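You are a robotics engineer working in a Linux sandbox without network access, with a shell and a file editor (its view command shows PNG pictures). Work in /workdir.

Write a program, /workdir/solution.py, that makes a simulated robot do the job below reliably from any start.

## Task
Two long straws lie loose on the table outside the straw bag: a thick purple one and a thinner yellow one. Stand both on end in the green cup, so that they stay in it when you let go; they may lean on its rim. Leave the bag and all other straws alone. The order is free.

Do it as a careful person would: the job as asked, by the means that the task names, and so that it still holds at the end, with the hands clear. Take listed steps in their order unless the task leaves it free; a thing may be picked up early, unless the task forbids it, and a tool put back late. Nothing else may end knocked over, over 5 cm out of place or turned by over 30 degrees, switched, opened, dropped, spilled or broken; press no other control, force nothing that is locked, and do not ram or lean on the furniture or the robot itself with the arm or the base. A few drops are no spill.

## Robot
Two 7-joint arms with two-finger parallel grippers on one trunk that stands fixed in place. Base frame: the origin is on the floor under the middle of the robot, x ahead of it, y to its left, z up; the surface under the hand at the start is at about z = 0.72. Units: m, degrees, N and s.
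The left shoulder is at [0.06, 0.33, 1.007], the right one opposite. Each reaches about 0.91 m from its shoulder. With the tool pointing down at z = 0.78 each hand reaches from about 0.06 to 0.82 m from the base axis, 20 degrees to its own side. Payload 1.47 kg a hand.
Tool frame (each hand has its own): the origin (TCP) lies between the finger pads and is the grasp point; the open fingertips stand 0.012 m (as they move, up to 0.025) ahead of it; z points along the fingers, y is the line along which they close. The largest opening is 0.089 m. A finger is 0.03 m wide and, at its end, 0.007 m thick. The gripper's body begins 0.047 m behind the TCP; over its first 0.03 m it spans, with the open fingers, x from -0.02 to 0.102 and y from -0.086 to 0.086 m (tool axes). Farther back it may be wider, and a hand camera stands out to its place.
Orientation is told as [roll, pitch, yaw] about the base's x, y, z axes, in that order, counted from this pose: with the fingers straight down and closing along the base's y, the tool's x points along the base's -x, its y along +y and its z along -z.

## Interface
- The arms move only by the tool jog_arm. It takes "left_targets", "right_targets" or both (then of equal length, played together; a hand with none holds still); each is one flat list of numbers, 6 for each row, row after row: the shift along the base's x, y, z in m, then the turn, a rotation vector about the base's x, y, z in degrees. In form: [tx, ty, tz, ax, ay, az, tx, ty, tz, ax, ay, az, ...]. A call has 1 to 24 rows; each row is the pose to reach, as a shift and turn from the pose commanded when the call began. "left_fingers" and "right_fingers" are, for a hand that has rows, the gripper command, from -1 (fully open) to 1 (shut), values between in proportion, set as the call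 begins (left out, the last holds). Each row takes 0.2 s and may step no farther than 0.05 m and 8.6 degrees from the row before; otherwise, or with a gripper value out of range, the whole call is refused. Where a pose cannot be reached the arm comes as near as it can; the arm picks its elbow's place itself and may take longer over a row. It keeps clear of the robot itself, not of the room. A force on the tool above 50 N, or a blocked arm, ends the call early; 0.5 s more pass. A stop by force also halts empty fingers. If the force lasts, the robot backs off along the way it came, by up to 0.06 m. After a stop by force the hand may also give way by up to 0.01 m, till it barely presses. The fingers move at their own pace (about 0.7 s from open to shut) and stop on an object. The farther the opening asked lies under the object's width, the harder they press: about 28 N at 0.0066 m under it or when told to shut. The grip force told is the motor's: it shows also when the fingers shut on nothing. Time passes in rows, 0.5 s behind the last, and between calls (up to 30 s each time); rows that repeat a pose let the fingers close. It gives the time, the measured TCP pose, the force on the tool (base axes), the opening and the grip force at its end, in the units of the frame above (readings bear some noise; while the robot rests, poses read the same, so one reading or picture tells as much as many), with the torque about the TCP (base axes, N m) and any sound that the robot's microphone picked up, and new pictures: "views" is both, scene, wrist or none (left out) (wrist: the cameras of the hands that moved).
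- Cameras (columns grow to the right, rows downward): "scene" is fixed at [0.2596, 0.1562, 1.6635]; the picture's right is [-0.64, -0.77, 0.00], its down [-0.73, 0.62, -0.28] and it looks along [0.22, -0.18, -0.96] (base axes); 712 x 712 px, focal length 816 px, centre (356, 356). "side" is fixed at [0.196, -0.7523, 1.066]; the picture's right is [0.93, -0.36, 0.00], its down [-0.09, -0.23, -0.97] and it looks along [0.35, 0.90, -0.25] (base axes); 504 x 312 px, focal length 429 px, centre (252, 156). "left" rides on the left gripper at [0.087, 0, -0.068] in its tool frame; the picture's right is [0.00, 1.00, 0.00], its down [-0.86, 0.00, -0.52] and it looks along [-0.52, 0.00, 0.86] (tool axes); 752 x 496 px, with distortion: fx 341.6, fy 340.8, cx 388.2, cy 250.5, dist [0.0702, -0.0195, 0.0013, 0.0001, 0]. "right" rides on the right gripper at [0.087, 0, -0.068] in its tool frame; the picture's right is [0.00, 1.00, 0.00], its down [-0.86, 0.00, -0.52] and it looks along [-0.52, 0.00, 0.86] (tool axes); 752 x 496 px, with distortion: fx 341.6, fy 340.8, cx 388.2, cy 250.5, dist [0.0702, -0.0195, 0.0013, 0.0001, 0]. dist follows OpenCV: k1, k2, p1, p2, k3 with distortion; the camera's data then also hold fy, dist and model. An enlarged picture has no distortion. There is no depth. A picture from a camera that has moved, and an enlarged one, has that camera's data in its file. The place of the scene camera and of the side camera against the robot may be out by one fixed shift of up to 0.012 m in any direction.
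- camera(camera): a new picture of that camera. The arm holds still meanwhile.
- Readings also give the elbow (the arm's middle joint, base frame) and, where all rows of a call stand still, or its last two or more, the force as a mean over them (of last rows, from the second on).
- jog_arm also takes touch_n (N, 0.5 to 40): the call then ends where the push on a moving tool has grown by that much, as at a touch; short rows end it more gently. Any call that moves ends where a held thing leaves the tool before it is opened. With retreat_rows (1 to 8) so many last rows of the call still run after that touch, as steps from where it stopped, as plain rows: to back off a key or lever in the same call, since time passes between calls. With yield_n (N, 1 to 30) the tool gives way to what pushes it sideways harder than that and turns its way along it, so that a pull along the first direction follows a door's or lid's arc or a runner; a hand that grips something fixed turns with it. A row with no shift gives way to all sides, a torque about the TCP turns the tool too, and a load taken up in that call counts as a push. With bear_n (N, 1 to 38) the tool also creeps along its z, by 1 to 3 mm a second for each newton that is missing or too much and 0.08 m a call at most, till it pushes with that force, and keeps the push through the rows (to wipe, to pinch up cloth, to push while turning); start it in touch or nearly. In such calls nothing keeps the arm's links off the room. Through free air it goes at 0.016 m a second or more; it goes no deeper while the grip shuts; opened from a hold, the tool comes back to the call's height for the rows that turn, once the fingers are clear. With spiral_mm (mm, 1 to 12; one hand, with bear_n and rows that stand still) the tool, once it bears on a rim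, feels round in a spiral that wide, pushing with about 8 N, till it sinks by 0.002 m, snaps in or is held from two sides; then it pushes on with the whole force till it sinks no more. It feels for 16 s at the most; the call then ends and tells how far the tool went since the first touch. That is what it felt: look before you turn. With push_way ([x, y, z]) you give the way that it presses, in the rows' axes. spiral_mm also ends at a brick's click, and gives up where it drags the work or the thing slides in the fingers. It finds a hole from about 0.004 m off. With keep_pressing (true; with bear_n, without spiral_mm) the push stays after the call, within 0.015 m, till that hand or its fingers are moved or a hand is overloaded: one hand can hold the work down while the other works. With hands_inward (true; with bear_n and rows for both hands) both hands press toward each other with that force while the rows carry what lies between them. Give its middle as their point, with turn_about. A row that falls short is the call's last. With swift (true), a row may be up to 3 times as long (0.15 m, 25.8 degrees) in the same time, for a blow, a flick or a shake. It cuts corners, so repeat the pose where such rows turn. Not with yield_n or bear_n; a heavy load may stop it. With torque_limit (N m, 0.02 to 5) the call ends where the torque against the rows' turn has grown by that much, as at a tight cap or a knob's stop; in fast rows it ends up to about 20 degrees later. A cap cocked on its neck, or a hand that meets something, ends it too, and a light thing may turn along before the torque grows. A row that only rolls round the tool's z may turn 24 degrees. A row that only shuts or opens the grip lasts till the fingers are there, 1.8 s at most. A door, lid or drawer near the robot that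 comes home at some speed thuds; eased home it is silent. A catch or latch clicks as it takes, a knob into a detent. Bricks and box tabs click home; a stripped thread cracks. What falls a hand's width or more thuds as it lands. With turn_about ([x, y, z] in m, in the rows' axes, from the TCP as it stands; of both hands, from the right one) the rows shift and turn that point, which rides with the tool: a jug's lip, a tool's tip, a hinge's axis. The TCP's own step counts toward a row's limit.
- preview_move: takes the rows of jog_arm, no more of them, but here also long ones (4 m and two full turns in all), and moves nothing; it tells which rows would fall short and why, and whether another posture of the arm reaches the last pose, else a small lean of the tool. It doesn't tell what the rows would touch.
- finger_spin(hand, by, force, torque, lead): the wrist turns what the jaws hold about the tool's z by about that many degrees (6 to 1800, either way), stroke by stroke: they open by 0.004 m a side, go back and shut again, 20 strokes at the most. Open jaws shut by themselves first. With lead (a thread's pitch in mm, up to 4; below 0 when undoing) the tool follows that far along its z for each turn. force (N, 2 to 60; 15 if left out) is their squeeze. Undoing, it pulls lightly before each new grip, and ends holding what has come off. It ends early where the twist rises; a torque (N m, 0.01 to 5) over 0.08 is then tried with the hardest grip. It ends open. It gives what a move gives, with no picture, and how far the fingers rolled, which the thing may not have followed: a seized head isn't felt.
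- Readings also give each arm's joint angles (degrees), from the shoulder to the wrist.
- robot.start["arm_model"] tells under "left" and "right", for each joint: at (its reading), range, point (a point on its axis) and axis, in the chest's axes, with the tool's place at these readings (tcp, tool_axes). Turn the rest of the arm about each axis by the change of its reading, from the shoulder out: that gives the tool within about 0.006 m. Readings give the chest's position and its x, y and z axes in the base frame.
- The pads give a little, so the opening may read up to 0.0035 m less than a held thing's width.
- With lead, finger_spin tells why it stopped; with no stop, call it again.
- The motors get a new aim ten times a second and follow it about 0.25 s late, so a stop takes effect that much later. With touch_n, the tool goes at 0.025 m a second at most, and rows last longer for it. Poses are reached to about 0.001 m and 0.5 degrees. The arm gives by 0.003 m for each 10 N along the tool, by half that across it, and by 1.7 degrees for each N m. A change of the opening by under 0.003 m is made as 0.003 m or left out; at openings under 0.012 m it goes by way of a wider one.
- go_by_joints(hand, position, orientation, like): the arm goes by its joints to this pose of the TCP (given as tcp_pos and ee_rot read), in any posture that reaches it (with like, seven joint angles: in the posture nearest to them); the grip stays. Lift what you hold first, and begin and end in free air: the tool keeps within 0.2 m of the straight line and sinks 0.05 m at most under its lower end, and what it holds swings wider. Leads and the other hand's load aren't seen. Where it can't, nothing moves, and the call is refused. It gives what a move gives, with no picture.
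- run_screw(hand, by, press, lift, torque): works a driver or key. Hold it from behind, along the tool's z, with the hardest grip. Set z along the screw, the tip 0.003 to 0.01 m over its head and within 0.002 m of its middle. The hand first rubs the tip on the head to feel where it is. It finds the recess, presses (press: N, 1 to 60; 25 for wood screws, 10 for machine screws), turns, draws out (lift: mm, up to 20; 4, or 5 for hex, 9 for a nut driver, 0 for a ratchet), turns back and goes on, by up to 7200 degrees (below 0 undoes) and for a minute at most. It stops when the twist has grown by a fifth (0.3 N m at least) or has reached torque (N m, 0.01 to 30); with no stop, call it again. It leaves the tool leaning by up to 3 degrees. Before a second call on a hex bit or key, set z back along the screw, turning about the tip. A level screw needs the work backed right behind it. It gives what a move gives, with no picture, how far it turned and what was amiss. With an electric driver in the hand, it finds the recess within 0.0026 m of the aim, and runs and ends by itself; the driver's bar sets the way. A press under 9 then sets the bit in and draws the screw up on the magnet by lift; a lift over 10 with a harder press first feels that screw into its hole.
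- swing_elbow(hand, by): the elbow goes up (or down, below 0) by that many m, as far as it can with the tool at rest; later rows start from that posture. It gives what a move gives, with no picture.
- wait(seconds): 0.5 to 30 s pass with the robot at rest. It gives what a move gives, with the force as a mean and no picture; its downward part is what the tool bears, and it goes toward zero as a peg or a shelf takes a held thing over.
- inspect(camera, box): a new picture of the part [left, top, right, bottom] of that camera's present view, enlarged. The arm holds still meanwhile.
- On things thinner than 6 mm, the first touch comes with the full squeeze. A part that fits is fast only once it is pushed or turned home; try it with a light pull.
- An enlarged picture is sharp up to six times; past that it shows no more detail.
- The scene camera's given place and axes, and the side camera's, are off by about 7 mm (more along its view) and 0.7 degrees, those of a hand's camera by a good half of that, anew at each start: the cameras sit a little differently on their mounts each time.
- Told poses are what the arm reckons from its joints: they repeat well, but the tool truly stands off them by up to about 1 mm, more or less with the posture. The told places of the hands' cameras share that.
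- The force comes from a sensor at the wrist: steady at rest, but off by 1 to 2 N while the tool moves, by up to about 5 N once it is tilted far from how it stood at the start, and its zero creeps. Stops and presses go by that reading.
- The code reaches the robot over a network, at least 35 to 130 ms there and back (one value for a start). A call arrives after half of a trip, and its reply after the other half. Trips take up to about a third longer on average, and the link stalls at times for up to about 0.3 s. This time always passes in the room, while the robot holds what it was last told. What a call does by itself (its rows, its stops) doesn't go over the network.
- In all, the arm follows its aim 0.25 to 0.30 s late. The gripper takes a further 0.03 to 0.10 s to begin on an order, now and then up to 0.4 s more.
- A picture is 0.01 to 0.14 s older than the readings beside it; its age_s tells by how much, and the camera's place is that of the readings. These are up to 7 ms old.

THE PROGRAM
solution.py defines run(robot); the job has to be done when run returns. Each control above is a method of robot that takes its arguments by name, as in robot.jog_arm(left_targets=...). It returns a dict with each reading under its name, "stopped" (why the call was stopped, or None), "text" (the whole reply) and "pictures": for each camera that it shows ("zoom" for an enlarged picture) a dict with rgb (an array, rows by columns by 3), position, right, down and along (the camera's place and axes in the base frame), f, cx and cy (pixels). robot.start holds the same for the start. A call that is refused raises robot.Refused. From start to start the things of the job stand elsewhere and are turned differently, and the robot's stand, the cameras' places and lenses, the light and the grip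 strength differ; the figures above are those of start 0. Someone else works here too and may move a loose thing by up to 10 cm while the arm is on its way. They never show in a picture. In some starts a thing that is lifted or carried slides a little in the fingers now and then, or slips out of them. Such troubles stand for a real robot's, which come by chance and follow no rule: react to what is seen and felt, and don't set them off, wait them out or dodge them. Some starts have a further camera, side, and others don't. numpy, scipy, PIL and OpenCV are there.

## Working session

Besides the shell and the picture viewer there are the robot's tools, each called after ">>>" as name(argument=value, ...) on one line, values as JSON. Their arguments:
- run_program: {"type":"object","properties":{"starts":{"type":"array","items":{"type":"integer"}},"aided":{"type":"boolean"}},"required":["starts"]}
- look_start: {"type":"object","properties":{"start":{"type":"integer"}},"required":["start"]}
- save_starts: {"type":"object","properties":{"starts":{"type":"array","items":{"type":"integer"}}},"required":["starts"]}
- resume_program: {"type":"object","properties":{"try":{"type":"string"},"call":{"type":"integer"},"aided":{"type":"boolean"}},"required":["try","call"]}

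Start 0 reads:
t: 0.0
left_tcp_pos: [0.5715, 0.2248, 0.9827]
left_ee_rot: [0.0, 0.0, 0.0]
left_ft_force: [0.0, 0.0, 0.0]
left_moment: [0.0, 0.0, 0.0]
left_opening: 0.0888
left_finger_force: 0.1
left_joint angles: [125.2, -38.8, -93.8, 100.4, -39.5, 79.4, -141.1]
left_elbow: [0.21, 0.452, 1.2329]
right_tcp_pos: [0.5209, -0.232, 0.9379]
right_ee_rot: [0.0, -0.1, -0.1]
right_ft_force: [0.0, 0.0, 0.0]
right_moment: [0.0, 0.0, 0.0]
right_opening: 0.0888
right_finger_force: 0.1
right_joint angles: [111.5, -32.5, -88.4, 117.6, -35.4, 67.8, -141.5]
right_elbow: [0.166, -0.456, 1.2549]
chest position: [0.0, -0.0001, 1.0069]
chest axes: [[1.0, -0.0002, 0.0], [0.0002, 1.0, 0.0], [0.0, 0.0, 1.0]]
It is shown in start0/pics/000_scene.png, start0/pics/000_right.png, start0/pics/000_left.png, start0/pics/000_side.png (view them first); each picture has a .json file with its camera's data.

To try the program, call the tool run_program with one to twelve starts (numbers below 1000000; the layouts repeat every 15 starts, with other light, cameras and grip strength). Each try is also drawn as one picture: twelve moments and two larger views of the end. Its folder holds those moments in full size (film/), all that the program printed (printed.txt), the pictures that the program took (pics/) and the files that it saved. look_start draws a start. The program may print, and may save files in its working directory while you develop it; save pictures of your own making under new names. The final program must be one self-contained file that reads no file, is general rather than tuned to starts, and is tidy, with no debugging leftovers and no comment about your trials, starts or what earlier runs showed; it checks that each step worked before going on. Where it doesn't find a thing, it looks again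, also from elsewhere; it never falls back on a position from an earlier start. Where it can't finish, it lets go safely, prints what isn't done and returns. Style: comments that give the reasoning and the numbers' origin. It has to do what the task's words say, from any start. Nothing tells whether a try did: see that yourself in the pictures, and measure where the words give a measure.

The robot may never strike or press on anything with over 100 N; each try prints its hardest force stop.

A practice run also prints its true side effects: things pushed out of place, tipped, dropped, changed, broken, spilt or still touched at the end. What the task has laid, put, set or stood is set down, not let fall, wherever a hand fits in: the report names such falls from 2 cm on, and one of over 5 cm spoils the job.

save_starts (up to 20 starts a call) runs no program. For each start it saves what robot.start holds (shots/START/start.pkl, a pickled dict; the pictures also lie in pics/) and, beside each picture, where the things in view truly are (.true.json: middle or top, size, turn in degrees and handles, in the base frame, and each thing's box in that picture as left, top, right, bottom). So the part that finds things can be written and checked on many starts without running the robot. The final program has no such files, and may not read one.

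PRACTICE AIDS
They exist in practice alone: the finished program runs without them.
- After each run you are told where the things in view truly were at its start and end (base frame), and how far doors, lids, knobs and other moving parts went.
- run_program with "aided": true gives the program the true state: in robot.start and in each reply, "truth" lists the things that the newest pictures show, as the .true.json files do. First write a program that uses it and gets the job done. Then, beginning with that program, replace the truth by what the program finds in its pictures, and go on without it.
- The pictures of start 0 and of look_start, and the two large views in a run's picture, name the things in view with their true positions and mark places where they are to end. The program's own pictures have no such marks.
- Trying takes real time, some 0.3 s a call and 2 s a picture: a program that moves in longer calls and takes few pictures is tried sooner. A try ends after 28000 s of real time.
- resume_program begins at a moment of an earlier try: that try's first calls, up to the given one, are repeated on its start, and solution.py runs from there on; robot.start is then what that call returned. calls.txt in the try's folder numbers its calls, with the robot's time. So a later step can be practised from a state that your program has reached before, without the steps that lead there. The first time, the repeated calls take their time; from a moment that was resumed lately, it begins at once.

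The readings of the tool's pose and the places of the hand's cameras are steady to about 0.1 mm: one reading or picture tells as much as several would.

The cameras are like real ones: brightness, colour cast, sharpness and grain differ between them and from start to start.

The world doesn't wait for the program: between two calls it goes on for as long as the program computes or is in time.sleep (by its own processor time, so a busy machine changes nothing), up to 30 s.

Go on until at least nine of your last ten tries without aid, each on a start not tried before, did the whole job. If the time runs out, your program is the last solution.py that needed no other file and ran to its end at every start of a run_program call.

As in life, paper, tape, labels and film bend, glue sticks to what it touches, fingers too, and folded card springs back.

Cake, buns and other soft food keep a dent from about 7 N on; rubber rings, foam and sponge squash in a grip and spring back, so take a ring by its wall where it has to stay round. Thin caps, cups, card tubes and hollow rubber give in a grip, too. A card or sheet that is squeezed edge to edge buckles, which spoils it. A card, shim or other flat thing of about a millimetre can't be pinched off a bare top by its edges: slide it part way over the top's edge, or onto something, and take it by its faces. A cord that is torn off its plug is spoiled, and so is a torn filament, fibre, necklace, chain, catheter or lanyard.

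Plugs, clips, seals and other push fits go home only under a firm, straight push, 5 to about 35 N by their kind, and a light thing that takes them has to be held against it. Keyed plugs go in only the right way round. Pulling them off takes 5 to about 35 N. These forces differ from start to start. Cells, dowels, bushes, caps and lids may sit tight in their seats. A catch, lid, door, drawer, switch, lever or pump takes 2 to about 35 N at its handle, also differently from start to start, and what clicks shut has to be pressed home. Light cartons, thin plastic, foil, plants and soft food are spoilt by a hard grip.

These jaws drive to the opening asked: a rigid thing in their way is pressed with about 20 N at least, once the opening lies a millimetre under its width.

```bash
cd /workdir; ls -laR . | head -50; cat start0/pics/*.json; nproc; python3 -c "import cv2, scipy, numpy; print(cv2.__version__, scipy.__version__, numpy.__version__)"; pip list 2>/dev/null
```

```text
.:
total 16
drwxr-xr-x  4 agent agent 4096 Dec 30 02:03 .
drwxr-xr-x 22 root  root  4096 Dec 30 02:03 ..
drwxr-xr-x  2 agent agent 4096 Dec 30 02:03 pics
drwxr-xr-x  3 agent agent 4096 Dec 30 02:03 start0

./pics:
total 8
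drwxr-xr-x 2 agent agent 4096 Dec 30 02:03 .
drwxr-xr-x 4 agent agent 4096 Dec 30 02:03 ..

./start0:
total 12
drwxr-xr-x 3 agent agent 4096 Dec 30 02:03 .
drwxr-xr-x 4 agent agent 4096 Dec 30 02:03 ..
drwxr-xr-x 2 agent agent 4096 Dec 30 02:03 pics

./start0/pics:
total 1600
drwxr-xr-x 2 agent agent   4096 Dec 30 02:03 .
drwxr-xr-x 3 agent agent   4096 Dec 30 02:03 ..
-rw-r--r-- 1 agent agent    273 Jan  1  1970 000_left.json
-rw-r--r-- 1 agent agent 390742 Jan  1  1970 000_left.png
-rw-r--r-- 1 agent agent    272 Jan  1  1970 000_right.json
-rw-r--r-- 1 agent agent 435850 Jan  1  1970 000_right.png
-rw-r--r-- 1 agent agent    198 Jan  1  1970 000_scene.json
-rw-r--r-- 1 agent agent 528819 Jan  1  1970 000_scene.png
-rw-r--r-- 1 agent agent    196 Jan  1  1970 000_side.json
-rw-r--r-- 1 agent agent 248588 Jan  1  1970 000_side.png
{"position": [0.4843, 0.2246, 1.05], "right": [-0.0014, 1.0, -0.0012], "down": [0.8553, 0.0018, 0.5181], "along": [0.5181, -0.0003, -0.8553], "f": 341.6, "cx": 388.2, "cy": 250.5, "fy": 340.8, "dist": [0.0702, -0.0195, 0.0013, 0.0001, 0], "model": "radial", "age_s": 0.032}{"position": [0.4344, -0.2315, 1.0052], "right": [0.0004, 1.0, 0.0001], "down": [0.8555, -0.0004, 0.5178], "along": [0.5178, -0.0, -0.8555], "f": 341.6, "cx": 388.2, "cy": 250.5, "fy": 340.8, "dist": [0.0702, -0.0195, 0.0013, 0.0001, 0], "model": "radial", "age_s": 0.041}{"position": [0.2596, 0.1562, 1.6635], "right": [-0.6428, -0.766, 0.0], "down": [-0.7343, 0.6162, -0.2848], "along": [0.2181, -0.1831, -0.9586], "f": 816.2, "cx": 356.0, "cy": 356.0, "age_s": 0.081}{"position": [0.196, -0.7523, 1.066], "right": [0.9318, -0.3631, 0.0], "down": [-0.0894, -0.2295, -0.9692], "along": [0.3519, 0.903, -0.2463], "f": 428.6, "cx": 252.0, "cy": 156.0, "age_s": 0.087}2
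4.12.0 1.16.1 2.3.5
```

View /workdir/start0/pics/000_scene.png

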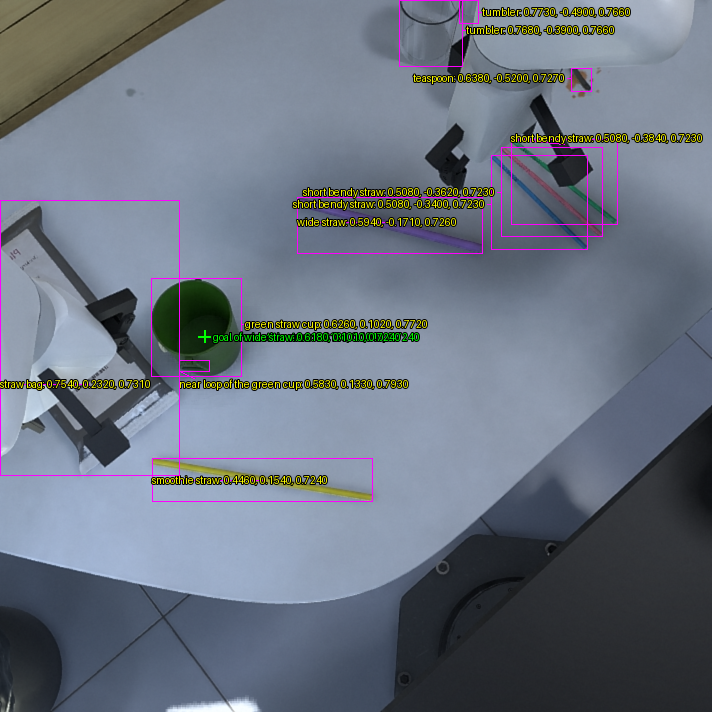

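View /workdir/start0/pics/000_right.png

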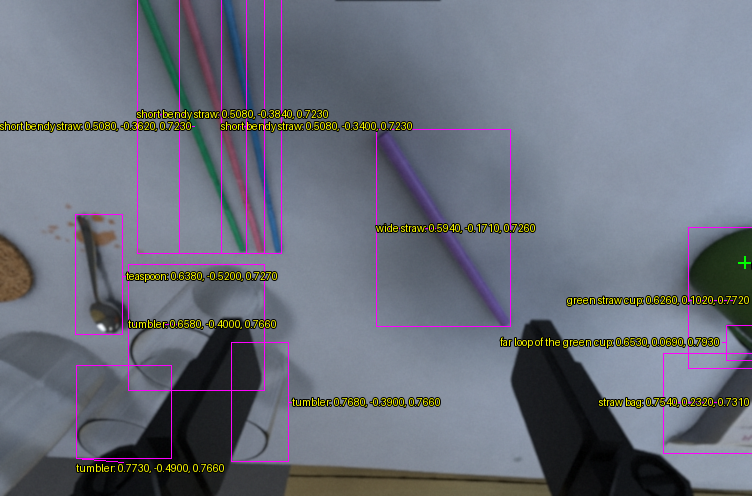

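View /workdir/start0/pics/000_left.png

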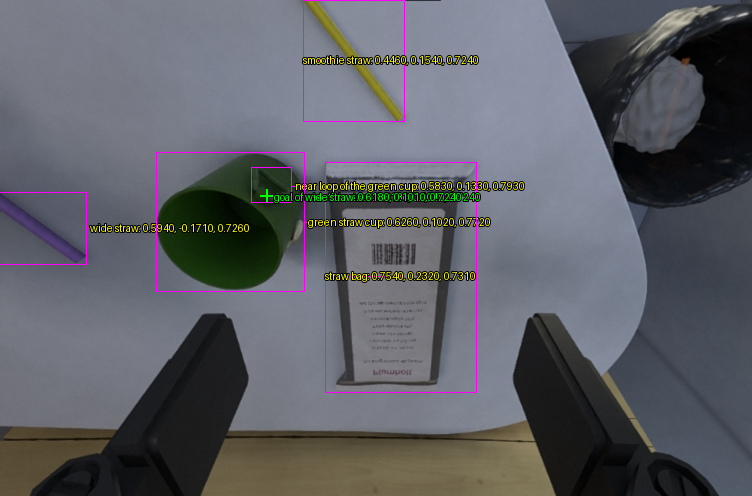

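View /workdir/start0/pics/000_side.png

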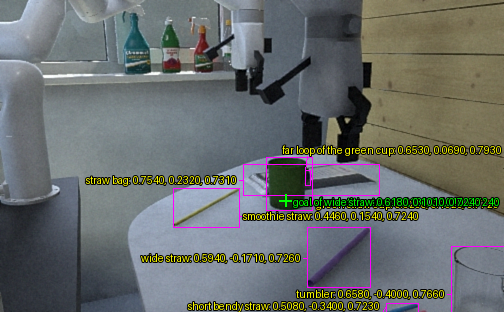

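>>> save_starts(starts=[0,1,2,3,4,5,6,7,8,9,10,11,12,13,14,15,16,17,18,19])

```text
shots/0: start.pkl, pics/000_scene.true.json, pics/000_right.true.json, pics/000_left.true.json, pics/000_side.true.json
shots/1: start.pkl, pics/000_scene.true.json, pics/000_right.true.json, pics/000_left.true.json, pics/000_side.true.json
shots/2: start.pkl, pics/000_scene.true.json, pics/000_right.true.json, pics/000_left.true.json, pics/000_side.true.json
shots/3: start.pkl, pics/000_scene.true.json, pics/000_right.true.json, pics/000_left.true.json, pics/000_side.true.json
shots/4: start.pkl, pics/000_scene.true.json, pics/000_right.true.json, pics/000_left.true.json, pics/000_side.true.json
shots/5: start.pkl, pics/000_scene.true.json, pics/000_right.true.json, pics/000_left.true.json, pics/000_side.true.json
shots/6: start.pkl, pics/000_scene.true.json, pics/000_right.true.json, pics/000_left.true.json, pics/000_side.true.json
shots/7: start.pkl, pics/000_scene.true.json, pics/000_right.true.json, pics/000_left.true.json, pics/000_side.true.json
shots/8: start.pkl, pics/000_scene.true.json, pics/000_right.true.json, pics/000_left.true.json, pics/000_side.true.json
shots/9: start.pkl, pics/000_scene.true.json, pics/000_right.true.json, pics/000_left.true.json, pics/000_side.true.json
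shots/10: start.pkl, pics/000_scene.true.json, pics/000_right.true.json, pics/000_left.true.json, pics/000_side.true.json
shots/11: start.pkl, pics/000_scene.true.json, pics/000_right.true.json, pics/000_left.true.json, pics/000_side.true.json
shots/12: start.pkl, pics/000_scene.true.json, pics/000_right.true.json, pics/000_left.true.json, pics/000_side.true.json
shots/13: start.pkl, pics/000_scene.true.json, pics/000_right.true.json, pics/000_left.true.json, pics/000_side.true.json
shots/14: start.pkl, pics/000_scene.true.json, pics/000_right.true.json, pics/000_left.true.json, pics/000_side.true.json
shots/15: start.pkl, pics/000_scene.true.json, pics/000_right.true.json, pics/000_left.true.json, pics/000_side.true.json
shots/16: start.pkl, pics/000_scene.true.json, pics/000_right.true.json, pics/000_left.true.json, pics/000_side.true.json
shots/17: start.pkl, pics/000_scene.true.json, pics/000_right.true.json, pics/000_left.true.json, pics/000_side.true.json
shots/18: start.pkl, pics/000_scene.true.json, pics/000_right.true.json, pics/000_left.true.json, pics/000_side.true.json
shots/19: start.pkl, pics/000_scene.true.json, pics/000_right.true.json, pics/000_left.true.json, pics/000_side.true.json
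```

```bash
cd /workdir; cat shots/0/pics/000_scene.true.json; echo; python3 -c "
import pickle
s=pickle.load(open('shots/0/start.pkl','rb'))
for k,v in s.items():
    if k=='pictures':
        for c,p in v.items(): print(c,{a:(b.shape if a=='rgb' else b) for a,b in p.items()})
    else: print(k,repr(v))
"; ls shots/*/pics | head -30
```

```text
{"time_s": 0.0, "things": [{"name": "smoothie straw", "centre": [0.446, 0.154, 0.724], "size": [0.26, 0.008, 0.008], "yaw": -140.0, "tilt": 0, "foot_top_z": [0.721, 0.728], "box": [152, 458, 372, 501]}, {"name": "green cup", "top": [0.618, 0.101, 0.724], "size": [0.057, 0.057], "yaw": -89.0}, {"name": "wide straw", "centre": [0.594, -0.171, 0.726], "size": [0.24, 0.012, 0.012], "yaw": 34.0, "tilt": 0, "foot_top_z": [0.721, 0.732], "box": [297, 197, 482, 253]}, {"name": "near loop of the green cup", "centre": [0.583, 0.133, 0.793], "moves": "turns", "axis": [0.69, 0.73, 0.0], "pivot": [0.584, 0.133, 0.808], "now": 0.0, "shut_open": [0.0, 160.0], "box": [179, 360, 209, 371]}, {"name": "short bendy straw", "centre": [0.508, -0.34, 0.723], "size": [0.197, 0.006, 0.006], "yaw": 0.0, "tilt": 0, "foot_top_z": [0.721, 0.726], "box": [491, 155, 587, 249]}, {"name": "short bendy straw", "centre": [0.508, -0.362, 0.723], "size": [0.197, 0.006, 0.006], "yaw": 3.0, "tilt": 0, "foot_top_z": [0.721, 0.726], "box": [501, 147, 602, 236]}, {"name": "green straw cup", "centre": [0.626, 0.102, 0.772], "size": [0.091, 0.103, 0.103], "yaw": -89.0, "tilt": 0, "foot_top_z": [0.72, 0.823], "box": [151, 278, 241, 376]}, {"name": "far loop of the green cup", "centre": [0.653, 0.069, 0.793], "moves": "turns", "axis": [-0.69, -0.73, 0.0], "pivot": [0.652, 0.068, 0.808], "now": 0.0, "shut_open": [0.0, 160.0]}, {"name": "short bendy straw", "centre": [0.508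, -0.384, 0.723], "size": [0.197, 0.006, 0.006], "yaw": 6.0, "tilt": 0, "foot_top_z": [0.721, 0.726], "box": [511, 139, 617, 224]}, {"name": "tumbler", "centre": [0.658, -0.4, 0.766], "size": [0.08, 0.078, 0.092], "yaw": -90.0, "tilt": 0, "foot_top_z": [0.72, 0.812]}, {"name": "straw bag", "centre": [0.754, 0.232, 0.731], "corners": [[0.92, 0.297, 0.725], [0.584, 0.312, 0.726], [0.584, 0.167, 0.726], [0.92, 0.152, 0.724]], "top_z": 0.746, "box": [0, 200, 179, 475]}, {"name": "tumbler", "centre": [0.768, -0.39, 0.766], "size": [0.08, 0.078, 0.092], "yaw": -90.0, "tilt": 0, "foot_top_z": [0.72, 0.812], "box": [399, 0, 462, 66]}, {"name": "teaspoon", "centre": [0.638, -0.52, 0.727], "size": [0.14, 0.029, 0.014], "yaw": -10.0, "tilt": 0, "foot_top_z": [0.72, 0.734], "handles": [[0.619, -0.517, 0.727]], "box": [571, 68, 591, 91]}, {"name": "tumbler", "centre": [0.773, -0.49, 0.766], "size": [0.08, 0.078, 0.092], "yaw": -90.0, "tilt": 0, "foot_top_z": [0.72, 0.812], "box": [459, 0, 478, 23]}]}
stopped None
text 't: 0.0\nleft_tcp_pos: [0.5715, 0.2248, 0.9827]\nleft_ee_rot: [0.0, 0.0, 0.0]\nleft_ft_force: [0.0, 0.0, 0.0]\nleft_moment: [0.0, 0.0, 0.0]\nleft_opening: 0.0888\nleft_finger_force: 0.1\nleft_joint angles: [125.2, -38.8, -93.8, 100.4, -39.5, 79.4, -141.1]\nleft_elbow: [0.21, 0.452, 1.2329]\nright_tcp_pos: [0.5209, -0.232, 0.9379]\nright_ee_rot: [0.0, -0.1, -0.1]\nright_ft_force: [0.0, 0.0, 0.0]\nright_moment: [0.0, 0.0, 0.0]\nright_opening: 0.0888\nright_finger_force: 0.1\nright_joint angles: [111.5, -32.5, -88.4, 117.6, -35.4, 67.8, -141.5]\nright_elbow: [0.166, -0.456, 1.2549]\nchest position: [0.0, -0.0001, 1.0069]\nchest axes: [[1.0, -0.0002, 0.0], [0.0002, 1.0, 0.0], [0.0, 0.0, 1.0]]'
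t 0.0
left_tcp_pos [0.5715, 0.2248, 0.9827]
left_ee_rot [0.0, 0.0, 0.0]
left_ft_force [0.0, 0.0, 0.0]
left_moment [0.0, 0.0, 0.0]
left_opening 0.0888
left_finger_force 0.1
left_joint angles [125.2, -38.8, -93.8, 100.4, -39.5, 79.4, -141.1]
left_elbow [0.21, 0.452, 1.2329]
right_tcp_pos [0.5209, -0.232, 0.9379]
right_ee_rot [0.0, -0.1, -0.1]
right_ft_force [0.0, 0.0, 0.0]
right_moment [0.0, 0.0, 0.0]
right_opening 0.0888
right_finger_force 0.1
right_joint angles [111.5, -32.5, -88.4, 117.6, -35.4, 67.8, -141.5]
right_elbow [0.166, -0.456, 1.2549]
chest position [0.0, -0.0001, 1.0069]
chest axes [[1.0, -0.0002, 0.0], [0.0002, 1.0, 0.0], [0.0, 0.0, 1.0]]
scene {'position': array([0.2596, 0.1562, 1.6635]), 'right': array([-0.6428, -0.766 ,  0.    ]), 'down': array([-0.7343,  0.6162, -0.2848]), 'along': array([ 0.2181, -0.1831, -0.9586]), 'f': 816.2, 'cx': 356.0, 'cy': 356.0, 'age_s': 0.081, 'rgb': (712, 712, 3)}
right {'position': array([ 0.4344, -0.2315,  1.0052]), 'right': array([4.e-04, 1.e+00, 1.e-04]), 'down': array([ 8.555e-01, -4.000e-04,  5.178e-01]), 'along': array([ 0.5178, -0.    , -0.8555]), 'f': 341.6, 'cx': 388.2, 'cy': 250.5, 'fy': 340.8, 'dist': array([ 0.0702, -0.0195,  0.0013,  0.0001,  0.    ]), 'model': 'radial', 'age_s': 0.041, 'rgb': (496, 752, 3)}
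left {'position': array([0.4843, 0.2246, 1.05  ]), 'right': array([-0.0014,  1.    , -0.0012]), 'down': array([0.8553, 0.0018, 0.5181]), 'along': array([ 5.181e-01, -3.000e-04, -8.553e-01]), 'f': 341.6, 'cx': 388.2, 'cy': 250.5, 'fy': 340.8, 'dist': array([ 0.0702, -0.0195,  0.0013,  0.0001,  0.    ]), 'model': 'radial', 'age_s': 0.032, 'rgb': (496, 752, 3)}
side {'position': array([ 0.196 , -0.7523,  1.066 ]), 'right': array([ 0.9318, -0.3631,  0.    ]), 'down': array([-0.0894, -0.2295, -0.9692]), 'along': array([ 0.3519,  0.903 , -0.2463]), 'f': 428.6, 'cx': 252.0, 'cy': 156.0, 'age_s': 0.087, 'rgb': (312, 504, 3)}
arm_model {'left': {'at': [125.19, -38.81, -93.82, 100.43, -39.48, 79.44, -141.14], 'range': [[-175.0, 175.0], [-116.0, 118.0], [-175.0, 175.0], [-3.0, 181.0], [-175.0, 175.0], [-95.0, 178.0], [-175.0, 175.0]], 'point': [[0.06, 0.33, 0.0], [0.06, 0.33, 0.0], [0.1658, 0.4801, 0.2283], [0.2102, 0.4521, 0.2261], [0.512, 0.2726, 0.2226], [0.512, 0.2726, 0.2226], [0.5712, 0.2248, 0.1257]], 'axis': [[0.0, 0.0, -1.0], [0.8173, -0.5762, 0.0], [-0.3611, -0.5122, -0.7792], [0.3936, 0.6738, -0.6253], [-0.7661, 0.6165, 0.1821], [0.6269, 0.7791, -0.0001], [-0.0008, 0.0008, 1.0]], 'slides': [False, False, False, False, False, False, False], 'tcp': [0.5714, 0.2247, -0.0241], 'tool_axes': [[-1.0, -0.0007, -0.0008], [-0.0007, 1.0, -0.0008], [0.0008, -0.0008, -1.0]]}, 'right': {'at': [111.49, -32.48, -88.36, 117.56, -35.45, 67.81, -141.52], 'range': [[-175.0, 175.0], [-116.0, 118.0], [-175.0, 175.0], [-3.0, 181.0], [-175.0, 175.0], [-95.0, 178.0], [-175.0, 175.0]], 'point': [[0.06, -0.33, 0.0], [0.06, -0.33, 0.0], [0.1177, -0.4764, 0.2472], [0.166, -0.456, 0.248], [0.4611, -0.2792, 0.1775], [0.4611, -0.2792, 0.1775], [0.5208, -0.2319, 0.0806]], 'axis': [[0.0, 0.0, 1.0], [-0.9305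, -0.3664, 0.0], [0.1968, -0.4997, 0.8435], [-0.3356, 0.7741, 0.5368], [0.7257, 0.5758, -0.3766], [-0.6217, 0.7833, -0.0005], [0.0012, 0.0003, -1.0]], 'slides': [False, False, False, False, False, False, False], 'tcp': [0.5209, -0.2319, -0.0692], 'tool_axes': [[-1.0, 0.0008, -0.0012], [0.0008, 1.0, 0.0003], [0.0012, 0.0003, -1.0]]}}
shots/0/pics:
000_left.json
000_left.png
000_left.true.json
000_right.json
000_right.png
000_right.true.json
000_scene.json
000_scene.png
000_scene.true.json
000_side.json
000_side.png
000_side.true.json

shots/1/pics:
000_left.json
000_left.png
000_left.true.json
000_right.json
000_right.png
000_right.true.json
000_scene.json
000_scene.png
000_scene.true.json
000_side.json
000_side.png
000_side.true.json

shots/10/pics:
000_left.json
```

```bash
cd /workdir; mkdir -p dev; cat > dev/summ.py <<'E'
import pickle,json,glob,sys,numpy as np
from PIL import Image, ImageDraw
def truth(i):
    T={}
    for f in sorted(glob.glob(f'shots/{i}/pics/*.true.json')):
        for t in json.load(open(f))['things']:
            T[(t['name'],tuple(t.get('centre',t.get('top'))))]=t
    return list(T.values())
if __name__=='__main__':
  for i in map(int,sys.argv[1:]):
    s=pickle.load(open(f'shots/{i}/start.pkl','rb'))
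    print('==',i,list(s['pictures']),s['left_tcp_pos'],s['left_ee_rot'],s['right_tcp_pos'],s['right_ee_rot'],s['chest position'],'cam',s['pictures']['scene']['position'],s['pictures']['scene']['f'],s['pictures']['scene']['rgb'].shape)
    oth=[]
    for t in truth(i):
        if t['name'] in('smoothie straw','wide straw','green straw cup','green cup'):
            print('   ',t['name'],t.get('centre',t.get('top')),t['size'],t['yaw'],t.get('foot_top_z'))
        elif 'loop' not in t['name']: oth.append(f"{t['name']}{t.get('centre',t.get('top'))[:2]}")
    print('      ',' '.join(oth))
E
python3 dev/summ.py $(seq 0 19)
python3 -c "
from PIL import Image
import pickle
for k,r in enumerate([range(0,6),range(6,12),range(12,18)]):
    W=Image.new('RGB',(3*640,2*640))
    for j,i in enumerate(r):
        s=pickle.load(open(f'shots/{i}/start.pkl','rb'))
        W.paste(Image.fromarray(s['pictures']['scene']['rgb']).resize((640,640)),((j%3)*640,(j//3)*640))
    W.save(f'dev/m{k}.png')
"
```

```text
== 0 ['scene', 'right', 'left', 'side'] [0.5715, 0.2248, 0.9827] [0.0, 0.0, 0.0] [0.5209, -0.232, 0.9379] [0.0, -0.1, -0.1] [0.0, -0.0001, 1.0069] cam [0.2596 0.1562 1.6635] 816.2 (712, 712, 3)
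    smoothie straw [0.446, 0.154, 0.724] [0.26, 0.008, 0.008] -140.0 [0.721, 0.728]
    green cup [0.618, 0.101, 0.724] [0.057, 0.057] -89.0 None
    wide straw [0.594, -0.171, 0.726] [0.24, 0.012, 0.012] 34.0 [0.721, 0.732]
    green straw cup [0.626, 0.102, 0.772] [0.091, 0.103, 0.103] -89.0 [0.72, 0.823]
       short bendy straw[0.508, -0.34] short bendy straw[0.508, -0.362] short bendy straw[0.508, -0.384] tumbler[0.658, -0.4] straw bag[0.754, 0.232] tumbler[0.768, -0.39] teaspoon[0.638, -0.52] tumbler[0.773, -0.49]
== 1 ['scene', 'right', 'left', 'side'] [0.4109, 0.2128, 1.0348] [-0.1, -0.1, -0.1] [0.4388, -0.1468, 1.0353] [0.0, 0.0, 0.0] [-0.0001, -0.0003, 1.007] cam [0.4765 0.0956 1.7101] 671.6 (712, 712, 3)
    smoothie straw [0.319, 0.071, 0.724] [0.26, 0.008, 0.008] 49.0 [0.721, 0.728]
    green cup [0.726, -0.038, 0.724] [0.057, 0.057] 173.0 None
    wide straw [0.569, -0.01, 0.726] [0.24, 0.012, 0.012] 63.0 [0.721, 0.732]
    green straw cup [0.726, -0.046, 0.772] [0.091, 0.103, 0.103] 173.0 [0.72, 0.823]
       short bendy straw[0.571, -0.29] short bendy straw[0.571, -0.312] short bendy straw[0.571, -0.334] tumbler[0.721, -0.35]
== 2 ['scene', 'right', 'left', 'side'] [0.4279, 0.1754, 1.0064] [0.0, 0.0, 0.0] [0.4249, -0.2626, 1.037] [0.0, 0.0, 0.0] [0.0001, -0.0001, 1.0071] cam [ 0.3868 -0.1439  1.7222] 598.3 (712, 712, 3)
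    smoothie straw [0.35, 0.093, 0.724] [0.26, 0.008, 0.008] -165.0 [0.721, 0.728]
    green cup [0.8, -0.084, 0.724] [0.057, 0.057] -132.0 None
    wide straw [0.6, -0.103, 0.726] [0.24, 0.012, 0.012] 52.0 [0.721, 0.732]
       short bendy straw[0.571, -0.29] short bendy straw[0.571, -0.312] short bendy straw[0.571, -0.334] tumbler[0.721, -0.35] straw bag[0.754, 0.282]
== 3 ['scene', 'right', 'left', 'side'] [0.412, 0.2112, 1.0366] [-0.1, 0.1, 0.1] [0.4489, -0.112, 0.9837] [0.0, -0.1, 0.1] [-0.0001, 0.0001, 1.0068] cam [0.7105 0.1264 1.7131] 650.9 (712, 712, 3)
    smoothie straw [0.421, 0.115, 0.724] [0.26, 0.008, 0.008] 45.0 [0.721, 0.728]
    green cup [0.897, 0.072, 0.724] [0.057, 0.057] -6.0 None
    wide straw [0.67, -0.001, 0.726] [0.24, 0.012, 0.012] -24.0 [0.721, 0.732]
       short bendy straw[0.62, -0.259] short bendy straw[0.62, -0.281] short bendy straw[0.62, -0.303] tumbler[0.77, -0.319]
== 4 ['scene', 'right', 'left', 'side'] [0.5911, 0.2139, 0.9367] [0.0, 0.0, 0.0] [0.5205, -0.312, 1.0168] [0.0, 0.0, -0.1] [-0.0001, 0.0001, 1.0068] cam [ 0.3263 -0.0568  1.6814] 711.3 (712, 712, 3)
    smoothie straw [0.382, 0.026, 0.724] [0.26, 0.008, 0.008] 67.0 [0.721, 0.728]
    green cup [0.741, -0.114, 0.724] [0.057, 0.057] -177.0 None
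    wide straw [0.628, 0.006, 0.726] [0.24, 0.012, 0.012] -175.0 [0.721, 0.732]
    green straw cup [0.742, -0.122, 0.772] [0.091, 0.103, 0.103] -177.0 [0.72, 0.823]
       straw bag[0.704, 0.232] short bendy straw[0.527, -0.34] short bendy straw[0.527, -0.362] short bendy straw[0.527, -0.384] tumbler[0.677, -0.4] tumbler[0.787, -0.39] teaspoon[0.657, -0.52] tumbler[0.792, -0.49] coaster[0.637, -0.63]
== 5 ['scene', 'right', 'left', 'side'] [0.4364, 0.1565, 1.0288] [0.0, -0.2, 0.0] [0.43, -0.1692, 1.0208] [-0.1, 0.2, 0.0] [0.0, -0.0002, 1.007] cam [0.3134 0.1773 1.7032] 739.6 (712, 712, 3)
    smoothie straw [0.346, 0.065, 0.724] [0.26, 0.008, 0.008] -124.0 [0.721, 0.728]
    green cup [0.837, 0.067, 0.724] [0.057, 0.057] 86.0 None
    wide straw [0.609, -0.087, 0.726] [0.24, 0.012, 0.012] 70.0 [0.721, 0.732]
       short bendy straw[0.492, -0.29] short bendy straw[0.492, -0.312] short bendy straw[0.492, -0.334] tumbler[0.642, -0.35]
== 6 ['scene', 'right', 'left', 'side'] [0.4614, 0.0353, 0.9736] [0.0, 0.0, 0.0] [0.4053, -0.3009, 1.0299] [0.0, 0.0, -0.1] [-0.0, 0.0001, 1.0069] cam [0.6873 0.0721 1.6815] 877.8 (712, 712, 3)
    smoothie straw [0.488, 0.082, 0.724] [0.26, 0.008, 0.008] 61.0 [0.721, 0.728]
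    green cup [0.783, -0.245, 0.724] [0.057, 0.057] -151.0 None
    wide straw [0.547, -0.277, 0.726] [0.24, 0.012, 0.012] 143.0 [0.721, 0.732]
       straw bag[0.754, 0.182] short bendy straw[0.62, -0.52] short bendy straw[0.62, -0.542]
== 7 ['scene', 'right', 'left', 'side'] [0.4556, 0.0818, 0.999] [0.0, 0.0, 0.0] [0.4608, -0.3272, 1.031] [0.0, -0.1, 0.0] [-0.0, -0.0, 1.0071] cam [ 0.4051 -0.0924  1.7044] 594.9 (712, 712, 3)
    smoothie straw [0.382, -0.083, 0.724] [0.26, 0.008, 0.008] 117.0 [0.721, 0.728]
    green cup [0.81, -0.089, 0.724] [0.057, 0.057] -171.0 None
    wide straw [0.569, -0.162, 0.726] [0.24, 0.012, 0.012] -150.0 [0.721, 0.732]
       short bendy straw[0.57, -0.412] short bendy straw[0.57, -0.434] short bendy straw[0.57, -0.456] tumbler[0.72, -0.472] straw bag[0.704, 0.282]
== 8 ['scene', 'right', 'left', 'side'] [0.4527, 0.0962, 1.039] [0.1, 0.0, 0.0] [0.4105, -0.2136, 1.035] [0.0, -0.1, -0.1] [0.0002, -0.0002, 1.0068] cam [ 0.7819 -0.0644  1.7296] 783.6 (712, 712, 3)
    smoothie straw [0.389, 0.033, 0.724] [0.26, 0.008, 0.008] -118.0 [0.721, 0.728]
    green cup [0.84, -0.243, 0.724] [0.057, 0.057] 100.0 None
    wide straw [0.652, -0.063, 0.726] [0.24, 0.012, 0.012] -157.0 [0.721, 0.732]
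       short bendy straw[0.67, -0.39]
== 9 ['scene', 'right', 'left', 'side'] [0.4298, 0.1723, 1.0423] [0.0, 0.0, 0.1] [0.4441, -0.2906, 1.001] [0.0, 0.0, 0.0] [-0.0001, -0.0, 1.0069] cam [ 0.5823 -0.1117  1.7145] 639.7 (712, 712, 3)
    smoothie straw [0.427, -0.026, 0.724] [0.26, 0.008, 0.008] -178.0 [0.721, 0.728]
    green cup [0.868, -0.015, 0.724] [0.057, 0.057] -167.0 None
    wide straw [0.55, -0.16, 0.726] [0.24, 0.012, 0.012] -136.0 [0.721, 0.732]
       short bendy straw[0.492, -0.34] short bendy straw[0.492, -0.362] short bendy straw[0.492, -0.384] tumbler[0.642, -0.4] tumbler[0.752, -0.39] teaspoon[0.622, -0.52] tumbler[0.757, -0.49]
== 10 ['scene', 'right', 'left', 'side'] [0.4747, 0.2765, 0.9438] [-0.1, 0.0, 0.0] [0.5105, -0.1408, 0.9711] [-0.2, -0.1, 0.2] [-0.0001, 0.0001, 1.0071] cam [ 0.4503 -0.0457  1.7129] 650.0 (712, 712, 3)
    smoothie straw [0.408, 0.123, 0.724] [0.26, 0.008, 0.008] 43.0 [0.721, 0.728]
    green cup [0.711, 0.103, 0.724] [0.057, 0.057] 124.0 None
    wide straw [0.669, -0.111, 0.726] [0.24, 0.012, 0.012] 68.0 [0.721, 0.732]
    green straw cup [0.705, 0.098, 0.772] [0.091, 0.103, 0.103] 124.0 [0.72, 0.823]
       short bendy straw[0.67, -0.355] short bendy straw[0.67, -0.377] straw bag[0.804, 0.282] short bendy straw[0.67, -0.399]
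== 11 ['scene', 'right', 'left', 'side'] [0.5895, 0.2497, 0.9566] [0.0, 0.0, 0.0] [0.4248, -0.1824, 1.0201] [-0.1, 0.1, 0.0] [0.0001, -0.0, 1.007] cam [0.3366 0.3418 1.7099] 574.7 (712, 712, 3)
    smoothie straw [0.287, 0.02, 0.724] [0.26, 0.008, 0.008] -120.0 [0.721, 0.728]
    green cup [0.864, 0.03, 0.724] [0.057, 0.057] -67.0 None
    wide straw [0.689, -0.145, 0.726] [0.24, 0.012, 0.012] 35.0 [0.721, 0.732]
    green straw cup [0.87, 0.034, 0.772] [0.091, 0.103, 0.103] -67.0 [0.72, 0.823]
       straw bag[0.704, 0.232] short bendy straw[0.524, -0.34] short bendy straw[0.524, -0.362] short bendy straw[0.524, -0.384] tumbler[0.674, -0.4]
== 12 ['scene', 'right', 'left', 'side'] [0.4459, 0.1229, 0.9995] [0.0, 0.0, 0.0] [0.5181, -0.3397, 0.9804] [0.0, 0.0, -0.1] [0.0001, -0.0001, 1.0069] cam [ 0.5505 -0.2201  1.6286] 656.1 (712, 712, 3)
    smoothie straw [0.447, -0.088, 0.724] [0.26, 0.008, 0.008] 37.0 [0.721, 0.728]
    green cup [0.623, 0.06, 0.724] [0.057, 0.057] 2.0 None
    wide straw [0.603, -0.198, 0.726] [0.24, 0.012, 0.012] 97.0 [0.721, 0.732]
    green straw cup [0.622, 0.067, 0.772] [0.091, 0.103, 0.103] 2.0 [0.72, 0.823]
       short bendy straw[0.516, -0.34] short bendy straw[0.516, -0.362] short bendy straw[0.516, -0.384] tumbler[0.666, -0.4] teaspoon[0.646, -0.52] tumbler[0.776, -0.39] tumbler[0.781, -0.49] straw bag[0.704, 0.232] coaster[0.626, -0.63] water jug[0.766, -0.65]
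== 13 ['scene', 'right', 'left', 'side'] [0.4011, 0.2309, 1.0448] [0.0, 0.0, 0.0] [0.4894, -0.1081, 0.9512] [0.0, 0.0, 0.1] [-0.0, -0.0002, 1.0072] cam [0.2895 0.0346 1.6452] 893.5 (712, 712, 3)
    smoothie straw [0.415, 0.223, 0.724] [0.26, 0.008, 0.008] -143.0 [0.721, 0.728]
    green cup [0.59, 0.134, 0.724] [0.057, 0.057] -173.0 None
    wide straw [0.494, -0.058, 0.726] [0.24, 0.012, 0.012] -151.0 [0.721, 0.732]
    green straw cup [0.592, 0.127, 0.772] [0.091, 0.103, 0.103] -173.0 [0.72, 0.823]
       short bendy straw[0.514, -0.29] short bendy straw[0.514, -0.312] short bendy straw[0.514, -0.334] tumbler[0.664, -0.35] tumbler[0.774, -0.34] straw bag[0.704, 0.282]
== 14 ['scene', 'right', 'left', 'side'] [0.5147, 0.1391, 0.9462] [0.0, 0.0, 0.0] [0.5378, -0.3143, 0.9442] [0.0, -0.1, -0.1] [-0.0, 0.0001, 1.0071] cam [0.7085 0.0462 1.6803] 943.7 (712, 712, 3)
    smoothie straw [0.373, -0.119, 0.724] [0.26, 0.008, 0.008] 146.0 [0.721, 0.728]
    green cup [0.58, 0.009, 0.724] [0.057, 0.057] -59.0 None
    wide straw [0.719, -0.155, 0.726] [0.24, 0.012, 0.012] -156.0 [0.721, 0.732]
    green straw cup [0.586, 0.014, 0.772] [0.091, 0.103, 0.103] -59.0 [0.72, 0.823]
       short bendy straw[0.576, -0.34] short bendy straw[0.576, -0.362] short bendy straw[0.576, -0.384] tumbler[0.726, -0.4] straw bag[0.754, 0.232] teaspoon[0.706, -0.52] tumbler[0.836, -0.39] tumbler[0.841, -0.49] coaster[0.686, -0.63]
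== 15 ['scene', 'right', 'left', 'side'] [0.4572, 0.2758, 0.9947] [0.0, 0.0, 0.0] [0.4326, -0.1651, 1.0107] [0.0, 0.0, -0.1] [-0.0001, -0.0, 1.0069] cam [ 0.74   -0.141   1.6422] 721.9 (712, 712, 3)
    smoothie straw [0.446, 0.154, 0.724] [0.26, 0.008, 0.008] -140.0 [0.721, 0.728]
    green cup [0.618, 0.101, 0.724] [0.057, 0.057] -89.0 None
    wide straw [0.594, -0.171, 0.726] [0.24, 0.012, 0.012] 34.0 [0.721, 0.732]
    green straw cup [0.626, 0.102, 0.772] [0.091, 0.103, 0.103] -89.0 [0.72, 0.823]
       short bendy straw[0.508, -0.34] short bendy straw[0.508, -0.362] short bendy straw[0.508, -0.384] straw bag[0.754, 0.232] tumbler[0.658, -0.4]
== 16 ['scene', 'right', 'left', 'side'] [0.4685, 0.2555, 0.9991] [0.0, 0.0, -0.1] [0.5003, -0.1999, 0.9364] [0.0, -0.1, -0.3] [0.0, -0.0002, 1.0069] cam [0.4936 0.0085 1.7094] 628.5 (712, 712, 3)
    smoothie straw [0.319, 0.071, 0.724] [0.26, 0.008, 0.008] 49.0 [0.721, 0.728]
    green cup [0.726, -0.038, 0.724] [0.057, 0.057] 173.0 None
    wide straw [0.569, -0.01, 0.726] [0.24, 0.012, 0.012] 63.0 [0.721, 0.732]
    green straw cup [0.726, -0.046, 0.772] [0.091, 0.103, 0.103] 173.0 [0.72, 0.823]
       short bendy straw[0.571, -0.29] short bendy straw[0.571, -0.312] short bendy straw[0.571, -0.334] tumbler[0.721, -0.35] straw bag[0.754, 0.282] tumbler[0.831, -0.34] teaspoon[0.701, -0.47]
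== 17 ['scene', 'right', 'left', 'side'] [0.5929, 0.1488, 0.9549] [0.0, 0.0, -0.1] [0.5455, -0.204, 0.9547] [0.0, 0.0, 0.0] [0.0, -0.0001, 1.0069] cam [ 0.5679 -0.1401  1.7226] 814.8 (712, 712, 3)
    smoothie straw [0.35, 0.093, 0.724] [0.26, 0.008, 0.008] -165.0 [0.721, 0.728]
    green cup [0.8, -0.084, 0.724] [0.057, 0.057] -132.0 None
    wide straw [0.6, -0.103, 0.726] [0.24, 0.012, 0.012] 52.0 [0.721, 0.732]
    green straw cup [0.806, -0.088, 0.772] [0.091, 0.103, 0.103] -132.0 [0.72, 0.823]
       short bendy straw[0.571, -0.29] short bendy straw[0.571, -0.312] short bendy straw[0.571, -0.334] straw bag[0.754, 0.282] tumbler[0.721, -0.35] tumbler[0.831, -0.34] teaspoon[0.701, -0.47] tumbler[0.836, -0.44]
== 18 ['scene', 'right', 'left', 'side'] [0.4055, 0.2237, 1.0371] [-0.2, 0.0, 0.1] [0.4373, -0.1494, 1.0324] [-0.1, 0.2, 0.0] [-0.0001, -0.0001, 1.007] cam [0.6924 0.2093 1.7018] 745.2 (712, 712, 3)
    smoothie straw [0.421, 0.115, 0.724] [0.26, 0.008, 0.008] 44.0 [0.721, 0.728]
    green cup [0.897, 0.072, 0.724] [0.057, 0.057] -6.0 None
    wide straw [0.67, -0.001, 0.726] [0.24, 0.012, 0.012] -24.0 [0.721, 0.732]
       short bendy straw[0.62, -0.259] short bendy straw[0.62, -0.281] short bendy straw[0.62, -0.303]
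== 19 ['scene', 'right', 'left', 'side'] [0.4326, 0.1651, 1.0209] [0.0, -0.1, 0.0] [0.5752, -0.2815, 1.0091] [0.1, 0.0, 0.1] [0.0, -0.0001, 1.007] cam [ 0.7849 -0.3581  1.948 ] 978.1 (712, 712, 3)
    smoothie straw [0.382, 0.026, 0.724] [0.26, 0.008, 0.008] 67.0 [0.721, 0.728]
    green cup [0.741, -0.114, 0.724] [0.057, 0.057] -177.0 None
    wide straw [0.628, 0.006, 0.726] [0.24, 0.012, 0.012] -175.0 [0.721, 0.732]
    green straw cup [0.742, -0.122, 0.772] [0.091, 0.103, 0.103] -177.0 [0.72, 0.823]
       short bendy straw[0.527, -0.34] short bendy straw[0.527, -0.362] tumbler[0.677, -0.4] short bendy straw[0.527, -0.384] tumbler[0.787, -0.39] teaspoon[0.657, -0.52] tumbler[0.792, -0.49] straw bag[0.704, 0.232]
```

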